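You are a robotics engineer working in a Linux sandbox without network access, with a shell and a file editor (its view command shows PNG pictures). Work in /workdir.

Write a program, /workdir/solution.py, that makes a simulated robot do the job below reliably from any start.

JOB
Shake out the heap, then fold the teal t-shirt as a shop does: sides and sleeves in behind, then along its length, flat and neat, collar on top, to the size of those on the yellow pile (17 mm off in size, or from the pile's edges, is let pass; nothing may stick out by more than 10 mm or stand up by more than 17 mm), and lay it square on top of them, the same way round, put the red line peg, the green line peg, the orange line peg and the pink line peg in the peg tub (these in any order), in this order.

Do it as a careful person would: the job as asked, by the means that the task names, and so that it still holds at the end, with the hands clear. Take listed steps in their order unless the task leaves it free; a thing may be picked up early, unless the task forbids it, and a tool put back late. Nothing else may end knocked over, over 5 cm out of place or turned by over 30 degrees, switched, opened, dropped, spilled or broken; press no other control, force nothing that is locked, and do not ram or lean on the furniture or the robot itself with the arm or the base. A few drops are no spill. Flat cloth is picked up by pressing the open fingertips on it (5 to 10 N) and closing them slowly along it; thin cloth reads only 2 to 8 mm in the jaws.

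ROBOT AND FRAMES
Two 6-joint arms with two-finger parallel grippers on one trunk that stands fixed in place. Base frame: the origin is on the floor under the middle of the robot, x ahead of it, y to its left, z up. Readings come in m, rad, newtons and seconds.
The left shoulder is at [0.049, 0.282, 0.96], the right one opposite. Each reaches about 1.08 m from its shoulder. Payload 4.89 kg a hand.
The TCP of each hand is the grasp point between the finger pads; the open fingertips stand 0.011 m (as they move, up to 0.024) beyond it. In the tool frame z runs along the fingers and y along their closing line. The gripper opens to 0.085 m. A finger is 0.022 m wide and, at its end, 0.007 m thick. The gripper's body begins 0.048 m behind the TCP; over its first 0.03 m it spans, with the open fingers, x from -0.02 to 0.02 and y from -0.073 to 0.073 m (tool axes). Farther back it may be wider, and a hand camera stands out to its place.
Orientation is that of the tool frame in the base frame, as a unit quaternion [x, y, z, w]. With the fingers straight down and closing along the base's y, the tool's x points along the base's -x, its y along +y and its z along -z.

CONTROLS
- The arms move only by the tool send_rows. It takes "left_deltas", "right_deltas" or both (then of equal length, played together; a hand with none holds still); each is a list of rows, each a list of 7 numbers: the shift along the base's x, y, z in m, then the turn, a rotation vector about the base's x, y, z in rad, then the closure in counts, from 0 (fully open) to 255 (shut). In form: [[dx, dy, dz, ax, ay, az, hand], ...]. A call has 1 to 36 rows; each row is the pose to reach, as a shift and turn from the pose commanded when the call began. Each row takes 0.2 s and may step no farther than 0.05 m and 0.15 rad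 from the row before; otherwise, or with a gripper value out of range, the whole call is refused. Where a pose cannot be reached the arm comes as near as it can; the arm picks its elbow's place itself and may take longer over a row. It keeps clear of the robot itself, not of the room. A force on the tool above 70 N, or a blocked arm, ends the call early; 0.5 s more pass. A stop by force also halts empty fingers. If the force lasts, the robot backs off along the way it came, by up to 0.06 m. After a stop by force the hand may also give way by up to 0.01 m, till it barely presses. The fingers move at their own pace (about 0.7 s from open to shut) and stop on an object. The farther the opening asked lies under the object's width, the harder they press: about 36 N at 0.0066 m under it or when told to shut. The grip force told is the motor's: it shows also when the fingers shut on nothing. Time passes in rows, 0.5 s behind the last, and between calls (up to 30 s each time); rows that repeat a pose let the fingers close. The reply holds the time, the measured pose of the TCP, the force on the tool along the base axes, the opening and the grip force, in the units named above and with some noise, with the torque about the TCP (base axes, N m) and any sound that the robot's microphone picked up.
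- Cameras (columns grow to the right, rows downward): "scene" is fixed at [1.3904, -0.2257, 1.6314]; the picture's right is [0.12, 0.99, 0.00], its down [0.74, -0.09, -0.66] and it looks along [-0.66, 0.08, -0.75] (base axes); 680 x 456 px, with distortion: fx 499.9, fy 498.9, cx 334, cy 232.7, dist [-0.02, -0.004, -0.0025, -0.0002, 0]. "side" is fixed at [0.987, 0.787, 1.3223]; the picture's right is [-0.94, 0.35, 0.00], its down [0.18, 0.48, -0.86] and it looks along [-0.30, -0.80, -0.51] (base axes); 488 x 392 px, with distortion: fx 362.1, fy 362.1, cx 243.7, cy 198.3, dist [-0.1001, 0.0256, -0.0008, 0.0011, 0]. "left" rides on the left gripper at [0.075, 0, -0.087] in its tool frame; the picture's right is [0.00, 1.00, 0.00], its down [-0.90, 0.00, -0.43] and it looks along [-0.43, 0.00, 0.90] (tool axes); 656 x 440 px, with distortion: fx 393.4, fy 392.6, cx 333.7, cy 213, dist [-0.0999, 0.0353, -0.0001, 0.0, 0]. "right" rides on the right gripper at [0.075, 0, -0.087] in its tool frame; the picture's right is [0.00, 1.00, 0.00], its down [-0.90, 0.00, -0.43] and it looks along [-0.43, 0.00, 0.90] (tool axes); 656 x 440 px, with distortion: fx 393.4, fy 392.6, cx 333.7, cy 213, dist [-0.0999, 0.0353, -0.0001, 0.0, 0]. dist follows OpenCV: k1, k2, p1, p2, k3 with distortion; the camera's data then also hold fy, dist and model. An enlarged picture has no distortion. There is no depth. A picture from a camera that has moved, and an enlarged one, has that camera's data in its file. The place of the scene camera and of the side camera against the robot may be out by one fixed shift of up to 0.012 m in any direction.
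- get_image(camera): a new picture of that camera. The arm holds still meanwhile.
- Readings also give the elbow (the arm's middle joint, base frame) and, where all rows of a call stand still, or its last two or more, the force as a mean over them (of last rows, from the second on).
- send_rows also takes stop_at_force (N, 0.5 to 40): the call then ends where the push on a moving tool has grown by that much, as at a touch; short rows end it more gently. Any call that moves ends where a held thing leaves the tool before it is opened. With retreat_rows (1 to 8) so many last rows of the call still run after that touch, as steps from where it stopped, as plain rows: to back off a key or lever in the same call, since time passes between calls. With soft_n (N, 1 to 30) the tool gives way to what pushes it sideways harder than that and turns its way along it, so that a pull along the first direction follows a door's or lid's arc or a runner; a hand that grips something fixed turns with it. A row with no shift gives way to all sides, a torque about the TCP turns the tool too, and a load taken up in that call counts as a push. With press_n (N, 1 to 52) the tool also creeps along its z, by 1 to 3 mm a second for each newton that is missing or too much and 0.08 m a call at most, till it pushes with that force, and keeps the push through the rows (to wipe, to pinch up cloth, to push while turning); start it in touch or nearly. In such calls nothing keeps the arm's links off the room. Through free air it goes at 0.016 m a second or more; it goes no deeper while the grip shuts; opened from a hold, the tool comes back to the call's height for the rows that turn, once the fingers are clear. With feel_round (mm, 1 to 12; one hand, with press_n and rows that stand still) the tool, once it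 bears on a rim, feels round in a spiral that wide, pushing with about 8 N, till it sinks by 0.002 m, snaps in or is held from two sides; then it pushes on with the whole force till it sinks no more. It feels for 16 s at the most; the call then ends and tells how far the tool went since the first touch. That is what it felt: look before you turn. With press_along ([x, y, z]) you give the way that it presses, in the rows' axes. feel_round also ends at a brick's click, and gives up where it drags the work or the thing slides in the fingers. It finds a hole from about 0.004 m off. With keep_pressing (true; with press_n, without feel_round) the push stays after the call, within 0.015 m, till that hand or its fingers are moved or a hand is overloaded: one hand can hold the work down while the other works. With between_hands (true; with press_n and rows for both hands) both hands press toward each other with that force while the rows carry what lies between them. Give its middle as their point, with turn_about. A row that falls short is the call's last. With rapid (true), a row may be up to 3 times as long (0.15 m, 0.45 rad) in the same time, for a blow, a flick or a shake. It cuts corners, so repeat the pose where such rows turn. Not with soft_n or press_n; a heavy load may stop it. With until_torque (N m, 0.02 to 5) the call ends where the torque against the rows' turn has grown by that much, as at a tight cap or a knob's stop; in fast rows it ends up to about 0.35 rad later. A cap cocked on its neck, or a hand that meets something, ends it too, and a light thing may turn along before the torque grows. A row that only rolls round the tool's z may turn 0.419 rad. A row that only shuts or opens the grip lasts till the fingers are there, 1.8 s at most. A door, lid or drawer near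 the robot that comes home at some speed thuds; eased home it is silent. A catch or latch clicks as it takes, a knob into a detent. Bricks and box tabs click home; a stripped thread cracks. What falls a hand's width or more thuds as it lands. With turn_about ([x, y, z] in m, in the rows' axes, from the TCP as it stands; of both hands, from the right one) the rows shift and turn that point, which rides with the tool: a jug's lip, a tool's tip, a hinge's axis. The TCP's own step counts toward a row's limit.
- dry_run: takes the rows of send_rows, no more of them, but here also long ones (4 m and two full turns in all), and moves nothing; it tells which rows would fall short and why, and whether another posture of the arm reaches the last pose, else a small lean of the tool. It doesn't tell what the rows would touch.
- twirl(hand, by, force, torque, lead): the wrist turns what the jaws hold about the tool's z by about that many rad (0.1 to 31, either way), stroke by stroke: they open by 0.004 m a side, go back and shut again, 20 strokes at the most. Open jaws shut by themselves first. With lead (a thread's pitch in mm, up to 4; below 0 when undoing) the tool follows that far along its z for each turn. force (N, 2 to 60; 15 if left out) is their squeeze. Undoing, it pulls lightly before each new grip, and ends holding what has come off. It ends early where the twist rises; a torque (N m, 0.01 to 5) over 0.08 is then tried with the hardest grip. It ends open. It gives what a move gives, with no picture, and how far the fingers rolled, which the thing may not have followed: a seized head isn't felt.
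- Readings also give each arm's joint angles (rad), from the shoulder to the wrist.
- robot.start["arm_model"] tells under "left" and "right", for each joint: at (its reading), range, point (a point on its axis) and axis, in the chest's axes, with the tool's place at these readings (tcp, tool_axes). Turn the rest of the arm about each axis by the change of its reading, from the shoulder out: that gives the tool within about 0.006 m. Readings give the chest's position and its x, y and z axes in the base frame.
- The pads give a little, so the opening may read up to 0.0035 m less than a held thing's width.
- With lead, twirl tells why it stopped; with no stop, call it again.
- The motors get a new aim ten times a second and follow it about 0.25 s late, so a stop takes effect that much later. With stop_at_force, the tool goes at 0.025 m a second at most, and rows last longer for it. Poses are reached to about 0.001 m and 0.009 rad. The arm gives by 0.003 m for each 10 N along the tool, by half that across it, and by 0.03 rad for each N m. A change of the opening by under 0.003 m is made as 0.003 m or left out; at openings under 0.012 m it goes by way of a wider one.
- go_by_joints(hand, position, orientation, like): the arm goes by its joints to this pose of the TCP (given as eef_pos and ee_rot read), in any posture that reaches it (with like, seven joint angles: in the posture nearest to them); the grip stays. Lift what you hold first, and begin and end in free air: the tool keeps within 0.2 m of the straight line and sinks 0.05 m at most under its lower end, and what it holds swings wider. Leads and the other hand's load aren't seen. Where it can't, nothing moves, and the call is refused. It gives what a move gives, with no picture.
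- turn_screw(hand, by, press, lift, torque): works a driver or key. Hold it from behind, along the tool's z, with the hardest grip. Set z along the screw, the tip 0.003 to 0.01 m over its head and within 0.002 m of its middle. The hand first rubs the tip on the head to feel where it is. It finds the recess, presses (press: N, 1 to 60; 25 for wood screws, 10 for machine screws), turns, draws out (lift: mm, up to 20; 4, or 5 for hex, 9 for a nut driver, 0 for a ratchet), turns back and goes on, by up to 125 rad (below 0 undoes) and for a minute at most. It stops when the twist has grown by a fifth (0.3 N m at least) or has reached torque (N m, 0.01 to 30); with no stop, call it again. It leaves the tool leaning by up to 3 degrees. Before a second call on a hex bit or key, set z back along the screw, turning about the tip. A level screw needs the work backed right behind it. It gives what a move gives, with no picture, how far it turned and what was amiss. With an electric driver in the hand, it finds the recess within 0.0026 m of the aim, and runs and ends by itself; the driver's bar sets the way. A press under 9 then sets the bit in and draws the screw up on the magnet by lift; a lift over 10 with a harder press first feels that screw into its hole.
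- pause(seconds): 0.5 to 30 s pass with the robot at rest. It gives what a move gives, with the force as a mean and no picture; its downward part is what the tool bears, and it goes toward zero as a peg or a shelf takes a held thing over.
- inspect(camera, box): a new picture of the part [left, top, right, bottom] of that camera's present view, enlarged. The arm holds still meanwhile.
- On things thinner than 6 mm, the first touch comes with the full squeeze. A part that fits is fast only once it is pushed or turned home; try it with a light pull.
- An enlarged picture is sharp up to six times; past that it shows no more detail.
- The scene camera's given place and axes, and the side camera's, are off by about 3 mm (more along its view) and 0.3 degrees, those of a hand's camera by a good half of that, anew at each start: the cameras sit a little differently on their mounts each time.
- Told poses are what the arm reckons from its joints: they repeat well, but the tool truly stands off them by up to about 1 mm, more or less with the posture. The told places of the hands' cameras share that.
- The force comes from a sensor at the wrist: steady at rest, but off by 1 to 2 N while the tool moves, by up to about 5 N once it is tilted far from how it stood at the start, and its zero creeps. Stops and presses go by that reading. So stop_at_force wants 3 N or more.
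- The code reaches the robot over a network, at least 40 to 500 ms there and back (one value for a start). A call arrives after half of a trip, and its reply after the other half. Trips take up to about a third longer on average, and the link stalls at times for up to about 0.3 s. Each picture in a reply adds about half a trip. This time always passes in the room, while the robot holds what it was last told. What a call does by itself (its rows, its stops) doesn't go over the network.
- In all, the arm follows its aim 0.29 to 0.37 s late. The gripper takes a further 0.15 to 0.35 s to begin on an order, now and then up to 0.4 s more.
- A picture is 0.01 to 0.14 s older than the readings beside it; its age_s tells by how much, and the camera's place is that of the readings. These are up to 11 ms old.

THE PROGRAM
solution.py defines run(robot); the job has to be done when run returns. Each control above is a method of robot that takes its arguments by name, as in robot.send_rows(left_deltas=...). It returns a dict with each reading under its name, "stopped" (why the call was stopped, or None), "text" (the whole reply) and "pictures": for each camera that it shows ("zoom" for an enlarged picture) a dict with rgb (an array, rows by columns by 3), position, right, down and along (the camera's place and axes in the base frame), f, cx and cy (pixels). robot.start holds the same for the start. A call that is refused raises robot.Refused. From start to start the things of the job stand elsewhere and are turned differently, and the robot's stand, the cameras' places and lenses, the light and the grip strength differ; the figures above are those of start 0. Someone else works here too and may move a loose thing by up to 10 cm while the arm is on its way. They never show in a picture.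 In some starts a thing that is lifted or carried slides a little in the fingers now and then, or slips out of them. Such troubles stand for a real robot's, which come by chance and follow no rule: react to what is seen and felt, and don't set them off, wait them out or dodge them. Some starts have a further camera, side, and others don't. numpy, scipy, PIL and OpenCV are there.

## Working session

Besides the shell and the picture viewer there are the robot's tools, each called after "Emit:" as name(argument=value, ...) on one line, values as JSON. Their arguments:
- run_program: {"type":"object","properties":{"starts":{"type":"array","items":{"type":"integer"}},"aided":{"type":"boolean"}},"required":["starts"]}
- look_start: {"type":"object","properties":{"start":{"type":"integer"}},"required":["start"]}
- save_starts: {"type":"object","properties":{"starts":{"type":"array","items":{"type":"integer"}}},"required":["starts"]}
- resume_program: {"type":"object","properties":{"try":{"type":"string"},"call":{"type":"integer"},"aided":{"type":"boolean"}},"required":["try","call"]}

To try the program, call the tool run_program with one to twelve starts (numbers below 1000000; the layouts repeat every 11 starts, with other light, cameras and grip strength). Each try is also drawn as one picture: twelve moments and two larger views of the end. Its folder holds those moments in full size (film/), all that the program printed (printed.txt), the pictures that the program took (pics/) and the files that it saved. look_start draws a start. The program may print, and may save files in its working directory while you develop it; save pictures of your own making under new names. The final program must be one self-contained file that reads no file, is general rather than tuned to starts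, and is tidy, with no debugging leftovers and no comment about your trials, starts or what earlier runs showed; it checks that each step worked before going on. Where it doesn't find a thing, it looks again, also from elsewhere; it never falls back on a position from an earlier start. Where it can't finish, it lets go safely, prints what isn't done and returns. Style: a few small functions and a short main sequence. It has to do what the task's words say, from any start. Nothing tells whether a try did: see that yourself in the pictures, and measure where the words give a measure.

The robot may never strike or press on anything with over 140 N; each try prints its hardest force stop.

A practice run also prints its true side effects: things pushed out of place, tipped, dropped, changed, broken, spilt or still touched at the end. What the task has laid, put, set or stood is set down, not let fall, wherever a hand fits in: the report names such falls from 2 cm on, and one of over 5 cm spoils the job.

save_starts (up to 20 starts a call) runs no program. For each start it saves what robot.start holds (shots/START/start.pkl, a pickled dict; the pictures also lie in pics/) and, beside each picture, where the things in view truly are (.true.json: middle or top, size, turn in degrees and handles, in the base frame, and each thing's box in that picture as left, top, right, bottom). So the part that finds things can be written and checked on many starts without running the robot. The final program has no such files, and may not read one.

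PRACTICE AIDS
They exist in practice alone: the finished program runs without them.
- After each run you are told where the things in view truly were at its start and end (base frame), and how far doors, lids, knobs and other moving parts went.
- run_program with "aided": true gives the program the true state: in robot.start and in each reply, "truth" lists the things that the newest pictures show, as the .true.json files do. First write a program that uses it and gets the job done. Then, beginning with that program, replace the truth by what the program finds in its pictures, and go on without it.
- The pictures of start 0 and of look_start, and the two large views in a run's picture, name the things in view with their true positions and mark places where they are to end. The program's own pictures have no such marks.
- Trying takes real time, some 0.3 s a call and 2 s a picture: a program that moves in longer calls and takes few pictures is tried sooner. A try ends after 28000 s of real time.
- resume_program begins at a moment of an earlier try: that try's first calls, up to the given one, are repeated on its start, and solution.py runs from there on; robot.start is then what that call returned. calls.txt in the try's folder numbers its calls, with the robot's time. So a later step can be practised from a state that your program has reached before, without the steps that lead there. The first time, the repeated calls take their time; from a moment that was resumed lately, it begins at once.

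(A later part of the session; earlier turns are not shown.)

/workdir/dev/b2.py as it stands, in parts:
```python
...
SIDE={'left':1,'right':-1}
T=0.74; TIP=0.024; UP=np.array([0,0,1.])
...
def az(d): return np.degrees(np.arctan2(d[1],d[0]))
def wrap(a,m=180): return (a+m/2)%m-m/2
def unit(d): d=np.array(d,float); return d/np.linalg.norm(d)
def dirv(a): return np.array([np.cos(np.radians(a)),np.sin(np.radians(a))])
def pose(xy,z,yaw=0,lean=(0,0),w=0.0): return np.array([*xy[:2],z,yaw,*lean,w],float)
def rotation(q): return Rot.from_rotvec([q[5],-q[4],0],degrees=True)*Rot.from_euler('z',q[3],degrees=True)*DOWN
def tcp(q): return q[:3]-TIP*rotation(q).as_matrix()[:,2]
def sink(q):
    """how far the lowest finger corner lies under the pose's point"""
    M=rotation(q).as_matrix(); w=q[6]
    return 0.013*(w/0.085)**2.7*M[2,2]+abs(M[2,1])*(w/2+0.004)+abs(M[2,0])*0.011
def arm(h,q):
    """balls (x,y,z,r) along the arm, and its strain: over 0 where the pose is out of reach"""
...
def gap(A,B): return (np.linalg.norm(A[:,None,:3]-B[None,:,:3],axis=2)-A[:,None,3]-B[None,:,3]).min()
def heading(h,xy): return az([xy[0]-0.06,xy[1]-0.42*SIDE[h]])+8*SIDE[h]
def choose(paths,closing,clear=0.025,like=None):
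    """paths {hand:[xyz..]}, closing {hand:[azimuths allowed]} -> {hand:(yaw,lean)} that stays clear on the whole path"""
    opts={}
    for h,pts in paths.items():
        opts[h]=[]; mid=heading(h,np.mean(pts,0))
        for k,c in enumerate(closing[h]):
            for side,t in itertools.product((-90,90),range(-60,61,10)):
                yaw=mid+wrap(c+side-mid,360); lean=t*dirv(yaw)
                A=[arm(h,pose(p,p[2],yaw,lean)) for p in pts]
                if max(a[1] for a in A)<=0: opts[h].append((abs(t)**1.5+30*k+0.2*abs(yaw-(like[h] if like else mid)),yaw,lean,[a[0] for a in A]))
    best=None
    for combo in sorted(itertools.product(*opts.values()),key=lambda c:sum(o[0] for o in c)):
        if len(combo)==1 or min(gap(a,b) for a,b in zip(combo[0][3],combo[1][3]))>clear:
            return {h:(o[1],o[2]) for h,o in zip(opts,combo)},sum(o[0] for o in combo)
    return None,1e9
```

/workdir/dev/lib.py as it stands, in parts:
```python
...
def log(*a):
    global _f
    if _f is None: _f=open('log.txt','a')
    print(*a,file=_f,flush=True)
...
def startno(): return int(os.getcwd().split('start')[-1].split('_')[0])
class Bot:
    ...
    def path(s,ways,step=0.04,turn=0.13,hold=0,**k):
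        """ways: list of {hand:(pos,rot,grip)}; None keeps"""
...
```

```bash
cd /workdir; cat >> dev/b2.py <<'E'
def reach(h,xy,z,yaw=0,toward=None,least=0,w=0.0):
    if toward is None: toward=heading(h,xy)-8*SIDE[h]
    qs=[pose(xy,z,yaw,t*dirv(toward),w) for t in range(least,91,3)]
    for q in qs:
        if arm(h,q)[1]<=0: return q
    q=min(qs,key=lambda q:arm(h,q)[1]); log('UNREACHABLE',h,np.round(q,3),arm(h,q)[1]); return q
class Bot:
    def __init__(s,robot):
        s.r=robot; s.last=robot.start; s.w={h:(robot.start[h+'_width'] if robot.start[h+'_width']>0.015 else 0) for h in SIDE}; s.truth=robot.start.get('truth'); s.mode=0
    def q(s,h):
        R=Rot.from_quat(s.last[h+'_ee_rot']); z=R.as_matrix()[:,2]; p=s.last[h+'_eef_pos']+TIP*z
        lean=np.degrees(np.arccos(np.clip(-z[2],-1,1)))*dirv(az(z))
        x=(Rot.from_rotvec([-lean[1],lean[0],0],degrees=True)*R).as_matrix()[:,0]; mid=heading(h,p)
        return pose(p,p[2],mid+wrap(az(-x)-mid,360),lean,s.w[h])
    def send(s,**k):
        t=time.time(); t0=s.last['t']; L=s.last=s.r.send_rows(**k); s.n=getattr(s,'n',0)+1
        f=lambda h:f"{np.round(s.q(h)[:3],3)} {np.round(s.q(h)[3:6])} w={L[h+'_width']:.4f} F={L[h+'_contact_force']}"
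        log(f"[t={L['t']:.1f} dt={L['t']-t0:.1f} real={time.time()-t:.1f}] L {f('left')} R {f('right')} stop={str(L['stopped'])[:60]}")
        return L
    def rows(s,h,qs):
        q0=s.q(h); p0=tcp(q0); r0=rotation(q0).inv()
        return [[*map(float,tcp(q)-p0),*map(float,(rotation(q)*r0).as_rotvec()),int(round(255*(1-min(q[6],0.085)/0.085)))] for q in qs]
    def move(s,*ways,step=0.048,turn=8.0,**k):
        """ways: {hand:pose}; a hand left out keeps its pose; 'n' least rows, 'step'"""
        hands=[h for h in SIDE if any(h in w for w in ways)]; cur={h:s.q(h) for h in hands}; out={h:[] for h in hands}
        for w in ways:
            nx={h:w.get(h,cur[h]) for h in hands}; n=w.get('n',1)
            for h in hands:
                d=nx[h]-cur[h]; a=np.hypot(d[3],np.hypot(d[4],d[5]))*1.03
                n=max(n,int(np.ceil(a/turn)),int(np.ceil((np.linalg.norm(d[:3])+TIP*np.radians(np.hypot(d[4],d[5])))/w.get('step',step))))
            for h in hands: out[h]+=list(np.linspace(cur[h],nx[h],n+1)[1:])
            cur=nx
        N=len(out[hands[0]]); per=int(np.ceil(N/np.ceil(N/36)))
        g=[gap(*[arm(h,out[h][i] if h in out else s.q(h))[0] for h in SIDE]) for i in range(N)]
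        if min(g)<0.01: log('CLOSE',np.round(min(g),3),int(np.argmin(g)),N)
        for i in range(0,N,per):
            a={h+'_deltas':s.rows(h,out[h][i:i+per]) for h in hands}
            for h in hands: s.w[h]=out[h][i:i+per][-1][6]
            L=s.send(**a,**k)
            if L['stopped']: return False
        e=max(np.linalg.norm(s.q(h)[:3]-cur[h][:3]) for h in hands)
        if e>0.006: log('SHORT',round(e,3))
        return True
    def by(s,hands,d=(0,0,0),w=None):
        o={}
        for h in hands:
            q=s.q(h); q[:3]+=d[h] if isinstance(d,dict) else d
            if w is not None: q[6]=w
            o[h]=q
        return o
    def pic(s,cam):
        L=s.r.get_image(camera=cam); s.truth=L.get('truth'); log('pic',cam,{k:v for k,v in (s.shirt() or {}).items() if k not in('name','box')}); return L['pictures'][cam]
    def shirt(s):
        for t in s.truth or []:
            if t['name'].startswith('teal'): return t
    def close(s,hands,force=7):
        a={}; n=[3,4,1][s.mode]; e=[0.0003,0.0013,0][s.mode]
        for h in hands:
            q=s.q(h); x=dirv(q[3]); g=255*(1-q[6]/0.085)
            a[h+'_deltas']=[[*map(float,x*e*(i if s.mode==0 else (i>0)*(-1)**i)),0,0,0,0,int(g+(255-g)*i/n)] for i in range(n+1)]; s.w[h]=0
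        log('PINCH',s.mode); s.send(**a,press_n=force,press_along=[0,0,-1])
    def shake(s,hands,d,n=3):
        d=np.array(d); rows=[[*map(float,d*k),0,0,0,255] for k in [1,-1]*n+[0,0]]
        s.send(**{h+'_deltas':rows for h in hands},rapid=True)
E
cat > dev/ops3.py <<'E'
from b2 import *
def lift(q,dz,w=None):
    q=q.copy(); q[2]+=dz
    if w is not None: q[6]=w
    return q
def grab(b,Q,w=0.04,z=T+0.002,high=0.06):
    Q={h:lift(q,0,w) for h,q in Q.items()}
    for q in Q.values(): q[2]=z+sink(q)
    apart={h:lift(q,high+0.04)+np.array([0,SIDE[h]*0.06*(len(Q)>1),0,0,0,0,0]) for h,q in Q.items()}
    b.move(apart,{h:lift(q,high*0.7) for h,q in Q.items()},{h:lift(q,0.01) for h,q in Q.items()},Q)
    b.close(list(Q))
def plan(paths,closing,like=None):
    o,c=choose(paths,closing,like=like)
    if o is None: o,c=choose(paths,closing,clear=0.0,like=like); log('TIGHT')
    log('PLAN',{h:(round(v[0]),np.round(v[1])) for h,v in o.items()}); return o
def pinch(b,spots,closing,**k):
    o=plan({h:[[*p,T+0.004]] for h,p in spots.items()},closing,like=k.pop('like',None))
    grab(b,{h:pose(p,T,*o[h]) for h,p in spots.items()},**k)
def release(b,hands,w=0.028,d=(0,0,0.004)):
    b.move({**b.by(hands,d,w),'n':2})
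def home(b,yc):
    up=b.by(SIDE); out={}
    for h,q in up.items():
        q[2]=max(q[2],0.83); out[h]=q.copy(); out[h][:3]=[min(q[0],0.8),yc+SIDE[h]*max(0.16,SIDE[h]*(q[1]-yc)),max(q[2],0.9)]; out[h][6]=0.085
    b.move(up,out,{h:pose([0.63,yc+0.125*s],1.196,w=0.085) for h,s in SIDE.items()})
    b.pic('left'); b.pic('right'); return b.shirt()
def K2(S): return np.array(S['own_corners'])[:,:2],np.array(S['centre'])[:2]
def pair(x,y,z,w,yaws,ang=0,least=0,toward=0):
    v=dirv(90+ang); o={}
    for h,s in SIDE.items():
        p=np.array([x,y])+s*v*w/2; o[h]=reach(h,p,z,yaws[h]+ang,toward=0.5*(heading(h,p)-8*s),least=least)
    return o
def diagonal(b,yc,m):
    K,c=K2(b.shirt()); d=unit(c-K[3]); p=K[3]+d*0.005
    q=reach('right',p,T+0.004,az(d)-90,w=0.042)
    b.move({'right':lift(q,0.15),'left':pose([0.5,0.5],1.03,w=0.085)},{'right':lift(q,0.012)},{'right':q})
    b.close(['right'])
    at=lambda x,y,z:{'right':reach('right',[x,y],z)}
    top=b.by(['right'],[-0.05,0,0.23])
    if m>0:
        b.move(top,at(0.78,-0.15,1.2),at(0.78,yc+0.1,1.2),{**at(0.78,yc+0.1,1.18),'n':3},at(0.78,yc+0.05,1.08),at(0.78,yc-0.25,0.83))
        b.pic('scene'); K,c=K2(b.shirt())
        pinch(b,{'left':K[1]+0.008*unit(c-K[1])},{'left':[az(c-K[1])]})
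    else:
        b.move(top,at(0.8,yc-0.25,1.23),at(0.84,yc-0.14,1.23),{**at(0.83,yc-0.12,1.18),'n':4},at(0.78,yc-0.05,1.08),at(0.66,yc+0.14,0.83),at(0.63,yc+0.17,0.755))
        release(b,['right'],0.04); K,c=K2(home(b,yc))
        pinch(b,{h:k+0.006*unit(c-k) for h,k in(('left',K[3]),('right',K[1]))},{'left':[az(c-K[3])],'right':[az(c-K[1])]})
    Y={h:0 for h in SIDE}
    b.move(pair(0.73,yc,0.98,0.3,Y),pair(0.68,yc,1.1,0.37,Y))
    for w in (0.39,0.41,0.43,0.45,0.47,0.49):
        b.move(pair(0.68,yc,1.1,w,Y)); L=b.last
        if L['right_contact_force'][1]-L['left_contact_force'][1]>3.5: break
    b.move(*[pair(x,yc,z,w,Y) for x,z in((0.56,1.06),(0.58,0.93),(0.7,0.83),(0.88,0.78),(0.90,0.75))])
    release(b,SIDE); return home(b,yc)
def sidehold(b,yc,m,sh,inset=0.012,ang=0,x1=1.0,over=True):
    K,c=K2(b.shirt()); t=unit(K[1]-K[2]); d=np.array([-t[1],t[0]]); d*=np.sign(d@(c-K[1]))
    sl,hm=('right','left') if m>0 else ('left','right')
    P={sl:K[2]+inset*d+0.01*t,hm:K[1]+inset*d-0.012*t}; W=np.linalg.norm(P[sl]-P[hm])+0.006; log('W',W)
    pinch(b,P,{h:[az(d)] for h in P},w=0.036,like={h:az(d)-90*s for h,s in SIDE.items()})
    Y={h:b.q(h)[3]-az(d) for h in SIDE}; mid=(P[sl]+P[hm])/2+d*0.05
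    b.move(b.by(SIDE,[*(d*0.02),0.1]),pair(*mid,1.0,W,Y,az(d)*0.6),pair(0.68,yc,1.22,W,Y),pair(0.56,yc,1.24,W,Y))
    if sh: b.shake(SIDE,sh)
    b.pic('scene'); y=yc+m*0.04
    ways=[(0.51,1.15),(0.51,0.93),(0.65,0.83),(x1-0.03,0.785),(x1,0.755)] if over else [(0.56,1.18),(0.62,1.1),(0.85,0.87),(x1-0.03,0.785),(x1,0.755)]
    b.move(*[pair(x,y,z,W,Y,ang*m*(x>0.6)) for x,z in ways])
    release(b,SIDE,d=(0.003,0,0.006)); return home(b,yc)
def frame(S):
    K=np.array(S['own_corners'])[:,:2]; n=np.array(S['neck'])[:2]
    a=unit((K[0]+K[1])/2-n); l=np.array([a[1],-a[0]]); return n-0.008*a,a,l*np.sign(l[0])
def fold(b,spots,line,n,closing,w=0.035,rise=0.7,top=1,z=T+0.002,drop=0.012):
    def at(xy,u):
        r=(line-xy)@n; t=np.pi*u
        return np.array([*(xy+n*r*(1-np.cos(t))),T+0.003+min(top,rise*r*np.sin(t))+drop*u])
    o=plan({h:[at(p,u) for u in(0,0.5,1)] for h,p in spots.items()},{h:closing for h in spots})
    grab(b,{h:pose(p,T,*o[h]) for h,p in spots.items()},w,z)
    ways=[]
    for u in np.arange(1,9)/8:
        d={h:pose(at(p,u),at(p,u)[2],*o[h]) for h,p in spots.items()}
        for q in d.values(): q[2]+=sink(q)
        ways.append(d)
    b.move(*ways,step=0.04)
    release(b,list(spots),0.022,[*(n*0.006),0.005])
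    b.move(b.by(spots,[*(n*0.015),0.04]))
def side(b,yc,s,cl,**k):
    o,a,l=b.F; l=l*s; K,c=K2(b.shirt())
    tip=K[2:][np.argmax(K[2:]@l)]-0.02*l+0.01*a; cor=K[:2][np.argmax(K[:2]@l)]-0.014*a-0.012*l
    sp=dict(zip(('right','left'),sorted((tip,cor),key=lambda p:p[1])))
    fold(b,sp,o+l*0.09,-l,[az(l),az(a)] if cl else [az(a)],**k)
    return home(b,yc)
def ends(b,m,al,lat=0.072):
    o,a,l=b.F; far,near=('right','left') if m>0 else ('left','right')
    return {far:o+a*al+l*lat,near:o+a*al-l*lat}
def hemfold(b,yc,m):
    o,a,l=b.F; K,c=K2(b.shirt()); L=((K[0]+K[1])/2-o)@a; log('L',L)
    fold(b,ends(b,m,L-0.013),o+a*(L+0.035)/2,-a,[az(l)],w=0.04,z=T+0.004,drop=0.018)
    return home(b,yc)
def collarfold(b,yc,m,**k):
    o,a,l=b.F
    fold(b,ends(b,m,0.036,0.075),o+a*0.222,a,[az(l)],w=0.04,z=T+0.004,drop=0.018,**k)
    return home(b,yc)
PILE=np.array([0.706,-0.416]); PA=8; PZ=0.782
def onpile(b,Y,W,s,z):
    c=PILE+dirv(PA)*s; o={}
    for h,k in SIDE.items():
        p=c+dirv(PA+90)*k*W/2; o[h]=reach(h,p,z,Y[h]+PA)
    return o
def pick(b,m,al,d,z):
    """pinch the two corners at 'al'; d: way from the held edge to the free one"""
    o,a,l=b.F; P=ends(b,m,al,0.078); pinch(b,P,{h:[az(l)] for h in P},w=0.045,z=z)
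    ang=az(P['left']-P['right'])-90; ang=wrap(ang,360)
    return {h:b.q(h)[3]-ang for h in SIDE},ang,(P['left']+P['right'])/2,0.156
def turnup(b,Y,ang,c,W,d,hgt,yc):
    def at(c,z,k):
        o=pair(*c,z,W,Y,ang*k)
        for h in o: o[h][4:6]=b.q(h)[4:6]*k+o[h][4:6]*(1-k)
        return o
    e=c+d*min(hgt,0.23)*0.6
    return [at(c+d*0.02,0.82,1),at(e,T+hgt+0.03,1),at((e+[0.72,yc])/2,T+hgt+0.05,0.5),at([0.72,yc-0.1],PZ+hgt+0.03,0)]
def final(b):
    b.move(b.by(SIDE,[-0.02,0,0.06]),{'left':pose([0.55,0.2],1.1,w=0.085),'right':pose(PILE-[0.05,0.03],1.0,w=0.085)},{'right':pose(PILE-[0.06,0],1.08,w=0.085)})
    b.pic('right'); b.pic('scene')
def uhold(b,yc,m):
    o,a,l=b.F; Y,ang,c,W=pick(b,m,0.046,a,T+0.007)
    b.move(*turnup(b,Y,ang,c,W,a,0.19,yc),onpile(b,Y,W,-0.125,PZ+0.21)); b.pic('scene')
    b.move(*[onpile(b,Y,W,s,PZ+z) for s,z in((-0.11,0.18),(-0.02,0.11),(0.05,0.05),(0.07,0.02))],step=0.035)
    release(b,SIDE,d=(0.004,0,0.005)); final(b)
def slay(b,yc,m):
    o,a,l=b.F; Y,ang,c,W=pick(b,m,0.036,a,T+0.004)
    # the front must face the robot
    b.move(*turnup(b,Y,ang,c,W,a,0.40,yc),onpile(b,Y,W,0.06,PZ+0.41)); b.pic('scene')
    b.move(*[onpile(b,Y,W,s,PZ+z) for s,z in((0.04,0.37),(-0.11,0.21),(-0.11,0.19),(-0.02,0.12),(0.05,0.05),(0.075,0.02))],step=0.035)
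    release(b,SIDE,d=(0.004,0,0.005)); final(b)
def yhold(b,yc,m):
    o,a,l=b.F; C=np.array(b.shirt()['corners'])[:,:2]; al=np.sort((C-o)@a)[:2].mean()+0.016
    Y,ang,c,W=pick(b,m,al,a,T+0.007)
    b.move(*turnup(b,Y,ang,c,W,a,0.22,yc),onpile(b,Y,W,0.115,PZ+0.235)); b.pic('scene')
    b.move(*[onpile(b,Y,W,s,PZ+z) for s,z in((0.105,0.20),(-0.02,0.09),(-0.085,0.035),(-0.10,0.012))],step=0.035)
    release(b,SIDE,d=(0,0,0.005)); final(b)
E
cat > solution.py <<'E'
import sys,os
sys.path.insert(0,'/workdir/dev')
from ops3 import *
def run(robot):
    v=startno()//11-16
    b=Bot(robot); yc=0.0; m=[1,-1][v%2]; b.mode=[0,1,2,1][v//2%4]
    diagonal(b,yc,m)
    S=sidehold(b,yc,m,[[0,0,0.06],None][v//4%2],over=v%3>0)
    b.F=frame(S); cl=v//2%2
    side(b,yc,1,cl); side(b,yc,-1,cl)
    k=v%4 if v<4 else (v+1)%4
    if k==0: hemfold(b,yc,m); uhold(b,yc,m)
    if k==1: collarfold(b,yc,m); yhold(b,yc,m)
    if k==2: collarfold(b,yc,m,top=0.035); yhold(b,yc,m)
    if k==3: slay(b,yc,m)
E
cat > dev/fake.py <<'E'
"""kinematic stand-in for the robot, to catch slips in the code before a real try"""
import numpy as np
from scipy.spatial.transform import Rotation as Rot
class Fake:
    class Refused(Exception): pass
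    def __init__(s,truths):
        s.S={'t':0.0,'stopped':None,'left_eef_pos':[0.5,0.25,1.05],'right_eef_pos':[0.52,-0.2,1.03]}
        for h in('left','right'): s.S.update({h+'_ee_rot':[0,1,0,0],h+'_width':0.085,h+'_contact_force':[0,0,0]})
        s.T=truths; s.start={**s.S,'truth':[s.T.pop(0)]}; s.cur=s.start['truth']
    def send_rows(s,**k):
        lim=3 if k.get('rapid') else 1
        for h in('left','right'):
            r=k.get(h+'_deltas')
            if r is None: continue
            r=np.array(r); assert 1<=len(r)<=36; p=np.vstack([np.zeros(6),r[:,:6]]); R=Rot.from_rotvec(p[:,3:])
            assert np.linalg.norm(np.diff(p[:,:3],axis=0),axis=1).max()<=0.05*lim,'step'
            assert (R[1:]*R[:-1].inv()).magnitude().max()<=0.15*lim,'turn'
            assert r[:,6].min()>=0 and r[:,6].max()<=255
            s.S[h+'_eef_pos']=list(s.S[h+'_eef_pos']+r[-1,:3]); s.S[h+'_ee_rot']=list((R[-1]*Rot.from_quat(s.S[h+'_ee_rot'])).as_quat()); s.S[h+'_width']=max(0.004,0.085*(1-r[-1,6]/255)); n=len(r)
        s.S['t']+=0.2*n+0.7; return dict(s.S)
    def get_image(s,camera):
        if camera!='right' and s.T: s.cur=[s.T.pop(0)]
        return {**s.S,'truth':s.cur,'pictures':{camera:None}}
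E
mkdir -p /tmp/t && cd /tmp/t && python3 - <<'E'
import sys,os,ast,re
sys.path[:0]=['/workdir/dev','/workdir']
from fake import *; import ops3,solution,lib
from b2 import *
def tr(d,cam,i): 
    L=[l for l in open(f'/workdir/runs/{d}/log.txt') if l.startswith('pic '+cam)]; return {'name':'teal',**ast.literal_eval(L[i][len(cam)+5:])}
heap={'name':'teal','centre':[0.965,-0.367,0.77],'own_corners':[[0.995,-0.441,0.741],[0.964,-0.375,0.741],[1.043,-0.289,0.741],[0.91,-0.444,0.741]]}
for v in range(8):
    m=[1,-1][v%2]; a=dirv(m*74); l=np.array([a[1],-a[0]]); o=np.array([0.79,0])-0.215*a
    P=lambda x,y:[*(o+l*x+a*y),0.74]
    flat={'name':'teal','centre':P(0,0.2),'neck':P(0,0.008),'own_corners':[P(.155,.43),P(-.155,.43),P(.245,.11),P(-.245,.11)],'corners':[P(.09,.215),P(-.09,.215),P(.09,.44),P(-.09,.44)]}
    T0=[heap]+([tr('006_start72','scene',0),tr('006_start72','left',0)] if m>0 else [tr('007_start94','left',0),tr('007_start94','left',1)])+[flat]*9
    solution.startno=lambda:11*(16+v); log('=====',v); f=Fake(T0)
    try: solution.run(f)
    except Exception as e:
        import traceback; traceback.print_exc()
    log('T',f.S['t'])
E
grep -E '^(=====|CLOSE|UNREA|TIGHT|PLAN|SHORT|T )' log.txt | cut -c1-150 | head -90; rm log.txt
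```

```text
===== 0
PLAN {'left': (-22, array([ 0., -0.]))}
PLAN {'right': (26, array([0., 0.])), 'left': (-154, array([-0., -0.]))}
PLAN {'right': (-16, array([19., -6.])), 'left': (-16, array([19., -6.]))}
PLAN {'right': (-16, array([ 0., -0.])), 'left': (-16, array([ 0., -0.]))}
TIGHT
T 84.8
===== 1
PLAN {'left': (35, array([0., 0.])), 'right': (51, array([0., 0.]))}
PLAN {'left': (-30, array([ 0., -0.])), 'right': (150, array([-0.,  0.]))}
PLAN {'right': (16, array([19.,  6.])), 'left': (16, array([19.,  6.]))}
PLAN {'right': (16, array([0., 0.])), 'left': (16, array([0., 0.]))}
PLAN {'left': (106, array([ 14., -48.])), 'right': (106, array([-0.,  0.]))}
PLAN {'left': (-74, array([  3., -10.])), 'right': (106, array([-3., 10.]))}
UNREACHABLE right [ 7.2000e-01 -1.7800e-01  1.0320e+00  1.8000e+02  8.8614e+01  1.5734e+01
T 142.20000000000002
===== 2
PLAN {'left': (-22, array([ 0., -0.]))}
PLAN {'right': (26, array([0., 0.])), 'left': (-154, array([-0., -0.]))}
PLAN {'right': (-16, array([19., -6.])), 'left': (-16, array([19., -6.]))}
PLAN {'right': (74, array([0., 0.])), 'left': (74, array([0., 0.]))}
PLAN {'right': (-106, array([14., 48.])), 'left': (-106, array([-0., -0.]))}
PLAN {'right': (74, array([ 3., 10.])), 'left': (-106, array([ -3., -10.]))}
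T 126.6
===== 3
PLAN {'left': (35, array([0., 0.])), 'right': (51, array([0., 0.]))}
PLAN {'left': (-30, array([ 0., -0.])), 'right': (150, array([-0.,  0.]))}
PLAN {'right': (16, array([19.,  6.])), 'left': (16, array([19.,  6.]))}
PLAN {'right': (-74, array([ 0., -0.])), 'left': (-74, array([ 0., -0.]))}
PLAN {'left': (-74, array([ 0., -0.])), 'right': (106, array([-6., 19.]))}
UNREACHABLE right [ 7.2000e-01 -1.7800e-01  1.2120e+00  1.8000e+02  8.8614e+01  1.5734e+01
T 127.59999999999998
===== 4
PLAN {'left': (-22, array([ 0., -0.]))}
PLAN {'right': (26, array([0., 0.])), 'left': (-154, array([-0., -0.]))}
PLAN {'right': (-16, array([19., -6.])), 'left': (-16, array([19., -6.]))}
PLAN {'right': (-16, array([ 0., -0.])), 'left': (-16, array([ 0., -0.]))}
PLAN {'right': (-106, array([14., 48.])), 'left': (-106, array([-0., -0.]))}
PLAN {'right': (74, array([ 3., 10.])), 'left': (-106, array([ -3., -10.]))}
T 119.69999999999999
===== 5
PLAN {'left': (35, array([0., 0.])), 'right': (51, array([0., 0.]))}
PLAN {'left': (-30, array([ 0., -0.])), 'right': (150, array([-0.,  0.]))}
PLAN {'right': (16, array([19.,  6.])), 'left': (16, array([19.,  6.]))}
PLAN {'right': (16, array([0., 0.])), 'left': (16, array([0., 0.]))}
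PLAN {'left': (106, array([ 14., -48.])), 'right': (106, array([-0.,  0.]))}
PLAN {'left': (-74, array([  3., -10.])), 'right': (106, array([-3., 10.]))}
UNREACHABLE right [ 7.2000e-01 -1.7800e-01  1.0320e+00  1.8000e+02  8.8614e+01  1.5734e+01
T 136.89999999999998
===== 6
PLAN {'left': (-22, array([ 0., -0.]))}
PLAN {'right': (26, array([0., 0.])), 'left': (-154, array([-0., -0.]))}
PLAN {'right': (-16, array([19., -6.])), 'left': (-16, array([19., -6.]))}
PLAN {'right': (74, array([0., 0.])), 'left': (74, array([0., 0.]))}
PLAN {'right': (74, array([0., 0.])), 'left': (-106, array([ -6., -19.]))}
T 108.09999999999998
===== 7
PLAN {'left': (35, array([0., 0.])), 'right': (51, array([0., 0.]))}
PLAN {'left': (-30, array([ 0., -0.])), 'right': (150, array([-0.,  0.]))}
PLAN {'right': (16, array([19.,  6.])), 'left': (16, array([19.,  6.]))}
PLAN {'right': (-74, array([ 0., -0.])), 'left': (-74, array([ 0., -0.]))}
TIGHT
T 89.1Traceback (most recent call last):
  File "<stdin>", line 14, in <module>
  File "/workdir/solution.py", line 12, in run
    if k==0: hemfold(b,yc,m); uhold(b,yc,m)
             ~~~~~~~^^^^^^^^
  File "/workdir/dev/ops3.py", line 95, in hemfold
    fold(b,ends(b,m,L-0.013),o+a*(L+0.035)/2,-a,[az(l)],w=0.04,z=T+0.004,drop=0.018)
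    ~~~~^^^^^^^^^^^^^^^^^^^^^^^^^^^^^^^^^^^^^^^^^^^^^^^^^^^^^^^^^^^^^^^^^^^^^^^^^^^^
  File "/workdir/dev/ops3.py", line 74, in fold
    o=plan({h:[at(p,u) for u in(0,0.5,1)] for h,p in spots.items()},{h:closing for h in spots})
  File "/workdir/dev/ops3.py", line 15, in plan
    log('PLAN',{h:(round(v[0]),np.round(v[1])) for h,v in o.items()}); return o
                                                          ^^^^^^^
AttributeError: 'NoneType' object has no attribute 'items'
Traceback (most recent call last):
  File "<stdin>", line 14, in <module>
  File "/workdir/solution.py", line 12, in run
    if k==0: hemfold(b,yc,m); uhold(b,yc,m)
             ~~~~~~~^^^^^^^^
  File "/workdir/dev/ops3.py", line 95, in hemfold
    fold(b,ends(b,m,L-0.013),o+a*(L+0.035)/2,-a,[az(l)],w=0.04,z=T+0.004,drop=0.018)
    ~~~~^^^^^^^^^^^^^^^^^^^^^^^^^^^^^^^^^^^^^^^^^^^^^^^^^^^^^^^^^^^^^^^^^^^^^^^^^^^^
  File "/workdir/dev/ops3.py", line 74, in fold
    o=plan({h:[at(p,u) for u in(0,0.5,1)] for h,p in spots.items()},{h:closing for h in spots})
  File "/workdir/dev/ops3.py", line 15, in plan
    log('PLAN',{h:(round(v[0]),np.round(v[1])) for h,v in o.items()}); return o
                                                          ^^^^^^^
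AttributeError: 'NoneType' object has no attribute 'items'
```

```bash
cd /workdir; python3 - <<'E'
import re
s=open('dev/b2.py').read()
i=s.index('def choose'); j=s.index('def reach')
s=s[:i]+'''def choose(paths,closing,like=None,clear=0.03):
    """paths {hand:[xyz..]}, closing {hand:[azimuths allowed]} -> {hand:[poses]}, leaning as little as reach and the other arm allow"""
    tilts=np.arange(-64,65,8); opts={}
    for h,pts in paths.items():
        opts[h]=[]; mid=heading(h,np.mean(pts,0))
        for (k,c),side in itertools.product(enumerate(closing[h]),(-90,90)):
            yaw=mid+wrap(c+side-mid,360); steps=[]
            for p in pts:
                qs=[pose(p,p[2],yaw,t*dirv(yaw)) for t in tilts]; A=[arm(h,q) for q in qs]
                cost=np.abs(tilts)**1.5+[(a[1]>0)*(1e3+1e5*a[1]) for a in A]; keep=np.argsort(cost)[:7]
                steps.append([(cost[i],qs[i],A[i][0]) for i in keep])
            opts[h].append((30*k+0.5*abs(yaw-(like[h] if like else mid)),steps))
    def rate(c): return sum(o[0] for o in c)+(2e4*max(0,clear-gap(c[0][2],c[1][2])) if len(c)>1 else 0)
    best=[]
    for combo in itertools.product(*opts.values()):
        picks=[min(itertools.product(*step),key=rate) for step in zip(*[o[1] for o in combo])]
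        best.append((sum(o[0] for o in combo)+np.mean([rate(c) for c in picks]),picks))
    cost,picks=min(best,key=lambda b:b[0])
    return {h:np.array([c[i][1] for c in picks]) for i,h in enumerate(opts)},cost
'''+s[j:]
open('dev/b2.py','w').write(s)
s=open('dev/ops3.py').read()
i=s.index('def plan'); j=s.index('def release')
s=s[:i]+'''def plan(paths,closing,like=None):
    o,c=choose(paths,closing,like=like)
    log('PLAN',round(c),{h:(round(v[0][3]),[round(q[4:6]@dirv(q[3])) for q in v]) for h,v in o.items()}); return o
def pinch(b,spots,closing,**k):
    o=plan({h:[[*p,T+0.004]] for h,p in spots.items()},closing,like=k.pop('like',None))
    grab(b,{h:o[h][0] for h in spots},**k)
'''+s[j:]
s=s.replace("for u in(0,0.5,1)] for h,p in spots.items()},{h:closing for h in spots})","for u in np.arange(5)/4] for h,p in spots.items()},{h:closing for h in spots})")
s=s.replace("grab(b,{h:pose(p,T,*o[h]) for h,p in spots.items()},w,z)","grab(b,{h:o[h][0] for h in spots},w,z)")
s=s.replace("d={h:pose(at(p,u),at(p,u)[2],*o[h]) for h,p in spots.items()}","d={h:np.r_[at(p,u),(o[h][int(u*4)]+o[h][int(np.ceil(u*4))])[3:]/2] for h,p in spots.items()}")
s=s.replace("w=0.045,z=z)","w=0.045,z=z,like={h:90*m for h in P})")
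s=s.replace("ang*m*(x>0.6)","ang*m*(x>0.7)").replace("inset=0.012,ang=0,x1=1.0","inset=0.012,ang=10,x1=0.99")
open('dev/ops3.py','w').write(s)
E
cat > /tmp/t/f1.py <<'E'
import sys,os,ast,re
sys.path[:0]=['/workdir/dev','/workdir']
from fake import *; import ops3,solution,lib
from b2 import *
def tr(d,cam,i): 
    L=[l for l in open(f'/workdir/runs/{d}/log.txt') if l.startswith('pic '+cam)]; return {'name':'teal',**ast.literal_eval(L[i][len(cam)+5:])}
heap={'name':'teal','centre':[0.965,-0.367,0.77],'own_corners':[[0.995,-0.441,0.741],[0.964,-0.375,0.741],[1.043,-0.289,0.741],[0.91,-0.444,0.741]]}
for v in range(8):
    m=[1,-1][v%2]; a=dirv(m*82); l=np.array([a[1],-a[0]]); o=np.array([0.79,0])-0.215*a
    P=lambda x,y:[*(o+l*x+a*y),0.74]
    flat={'name':'teal','centre':P(0,0.2),'neck':P(0,0.008),'own_corners':[P(.155,.43),P(-.155,.43),P(.245,.11),P(-.245,.11)],'corners':[P(.09,.215),P(-.09,.215),P(.09,.44),P(-.09,.44)]}
    T0=[heap]+([tr('006_start72','scene',0),tr('006_start72','left',0)] if m>0 else [tr('007_start94','left',0),tr('007_start94','left',1)])+[flat]*9
    solution.startno=lambda:11*(16+v); log('=====',v); f=Fake(T0)
    try: solution.run(f)
    except Exception as e:
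        import traceback; traceback.print_exc()
    log('T',f.S['t'])
E
cd /tmp/t; time python3 f1.py; grep -E '^(=====|CLOSE|UNREA|TIGHT|PLAN|SHORT|T )' log.txt | cut -c1-150 | head -90 | awk '/=====/{n=0} {n++; if(n==1||n>3) print}'; rm log.txt
```

```text
===== 0
PLAN 56 {'right': (-8, [24, 16, 0, 0, 0]), 'left': (-8, [8, 8, 0, 0, 0])}
PLAN 15 {'right': (-8, [0, 0, 0, 0, 0]), 'left': (-8, [0, 0, 0, 0, 0])}
PLAN 592 {'right': (-98, [-56, -32, -16, -16, -16]), 'left': (-98, [0, 8, 24, 24, 24])}
PLAN 121 {'right': (82, [8]), 'left': (82, [-16])}
T 121.39999999999998
===== 1
PLAN 56 {'right': (8, [8, 8, 0, 0, 0]), 'left': (8, [24, 16, 0, 0, 0])}
PLAN 15 {'right': (8, [0, 0, 0, 0, 0]), 'left': (8, [0, 0, 0, 0, 0])}
PLAN 293 {'left': (98, [-16, -16, -16, -32, -56]), 'right': (98, [16, 16, 16, 0, 0])}
PLAN 121 {'left': (-82, [8]), 'right': (-82, [-16])}
T 126.99999999999997
===== 2
PLAN 116 {'right': (-8, [24, 16, 0, 0, 0]), 'left': (-8, [8, 8, 0, 0, 0])}
PLAN 61 {'right': (82, [0, 0, 0, 0, 0]), 'left': (-8, [0, 0, 0, 0, 0])}
PLAN 293 {'right': (-98, [-16, -16, -16, -32, -56]), 'left': (-98, [16, 16, 16, 0, 0])}
PLAN 121 {'right': (82, [8]), 'left': (82, [-16])}
T 124.8
===== 3
PLAN 116 {'right': (8, [8, 8, 0, 0, 0]), 'left': (8, [24, 16, 0, 0, 0])}
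PLAN 61 {'right': (8, [0, 0, 0, 0, 0]), 'left': (-82, [0, 0, 0, 0, 0])}
PLAN 136 {'left': (-82, [16]), 'right': (-82, [-16])}
T 113.8
===== 4
PLAN 56 {'right': (-8, [24, 16, 0, 0, 0]), 'left': (-8, [8, 8, 0, 0, 0])}
PLAN 15 {'right': (-8, [0, 0, 0, 0, 0]), 'left': (-8, [0, 0, 0, 0, 0])}
PLAN 293 {'right': (-98, [-16, -16, -16, -32, -56]), 'left': (-98, [16, 16, 16, 0, 0])}
PLAN 121 {'right': (82, [8]), 'left': (82, [-16])}
T 117.29999999999997
===== 5
PLAN 56 {'right': (8, [8, 8, 0, 0, 0]), 'left': (8, [24, 16, 0, 0, 0])}
PLAN 15 {'right': (8, [0, 0, 0, 0, 0]), 'left': (8, [0, 0, 0, 0, 0])}
PLAN 293 {'left': (98, [-16, -16, -16, -32, -56]), 'right': (98, [16, 16, 16, 0, 0])}
PLAN 121 {'left': (-82, [8]), 'right': (-82, [-16])}
T 121.89999999999996
===== 6
PLAN 116 {'right': (-8, [24, 16, 0, 0, 0]), 'left': (-8, [8, 8, 0, 0, 0])}
PLAN 61 {'right': (82, [0, 0, 0, 0, 0]), 'left': (-8, [0, 0, 0, 0, 0])}
PLAN 136 {'right': (82, [16]), 'left': (82, [-16])}
T 106.9
===== 7
PLAN 116 {'right': (8, [8, 8, 0, 0, 0]), 'left': (8, [24, 16, 0, 0, 0])}
PLAN 61 {'right': (8, [0, 0, 0, 0, 0]), 'left': (-82, [0, 0, 0, 0, 0])}
PLAN 592 {'left': (98, [-56, -32, -16, -16, -16]), 'right': (98, [0, 8, 24, 24, 24])}
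PLAN 121 {'left': (-82, [8]), 'right': (-82, [-16])}
T 126.7
real	0m6.367s
user	0m6.530s
sys	0m0.032s
```

```bash
cd /workdir; python3 - <<'E'
s=open('dev/ops3.py').read()
s=s.replace("    o=plan({h:[at(p,u) for u in np.arange(5)/4]","    P=list(spots.values()); spots=min((dict(zip(SIDE,P)),dict(zip(SIDE,P[::-1]))),key=lambda S:choose({h:[at(p,u) for u in(0,0.5,1)] for h,p in S.items()},{h:closing for h in S})[1])\n    o=plan({h:[at(p,u) for u in np.arange(5)/4]")
open('dev/ops3.py','w').write(s)
E
cd /tmp/t; python3 f1.py; grep -E '^(=====|CLOSE|UNREA|TIGHT|PLAN|SHORT|T )' log.txt | cut -c1-150 | awk '/=====/{n=0} {n++; if(n==1||n>5) print}' | head -12; rm log.txt; python3 -c "print([6+11*(16+v) for v in range(8)])"
```

```text
===== 0
PLAN 268 {'left': (-98, [16, 16, 16, 32, 40]), 'right': (82, [24, 24, 24, 8, 0])}
PLAN 121 {'right': (82, [8]), 'left': (82, [-16])}
T 121.19999999999997
===== 1
PLAN 275 {'left': (-82, [0, 0, 16, 16, 24]), 'right': (-82, [-48, -40, -16, -16, -8])}
PLAN 121 {'left': (-82, [8]), 'right': (-82, [-16])}
T 126.59999999999997
===== 2
PLAN 261 {'left': (82, [-48, -32, -16, -16, -8]), 'right': (82, [0, 0, 16, 16, 24])}
PLAN 121 {'right': (82, [8]), 'left': (82, [-16])}
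T 124.19999999999999
[182, 193, 204, 215, 226, 237, 248, 259]
```

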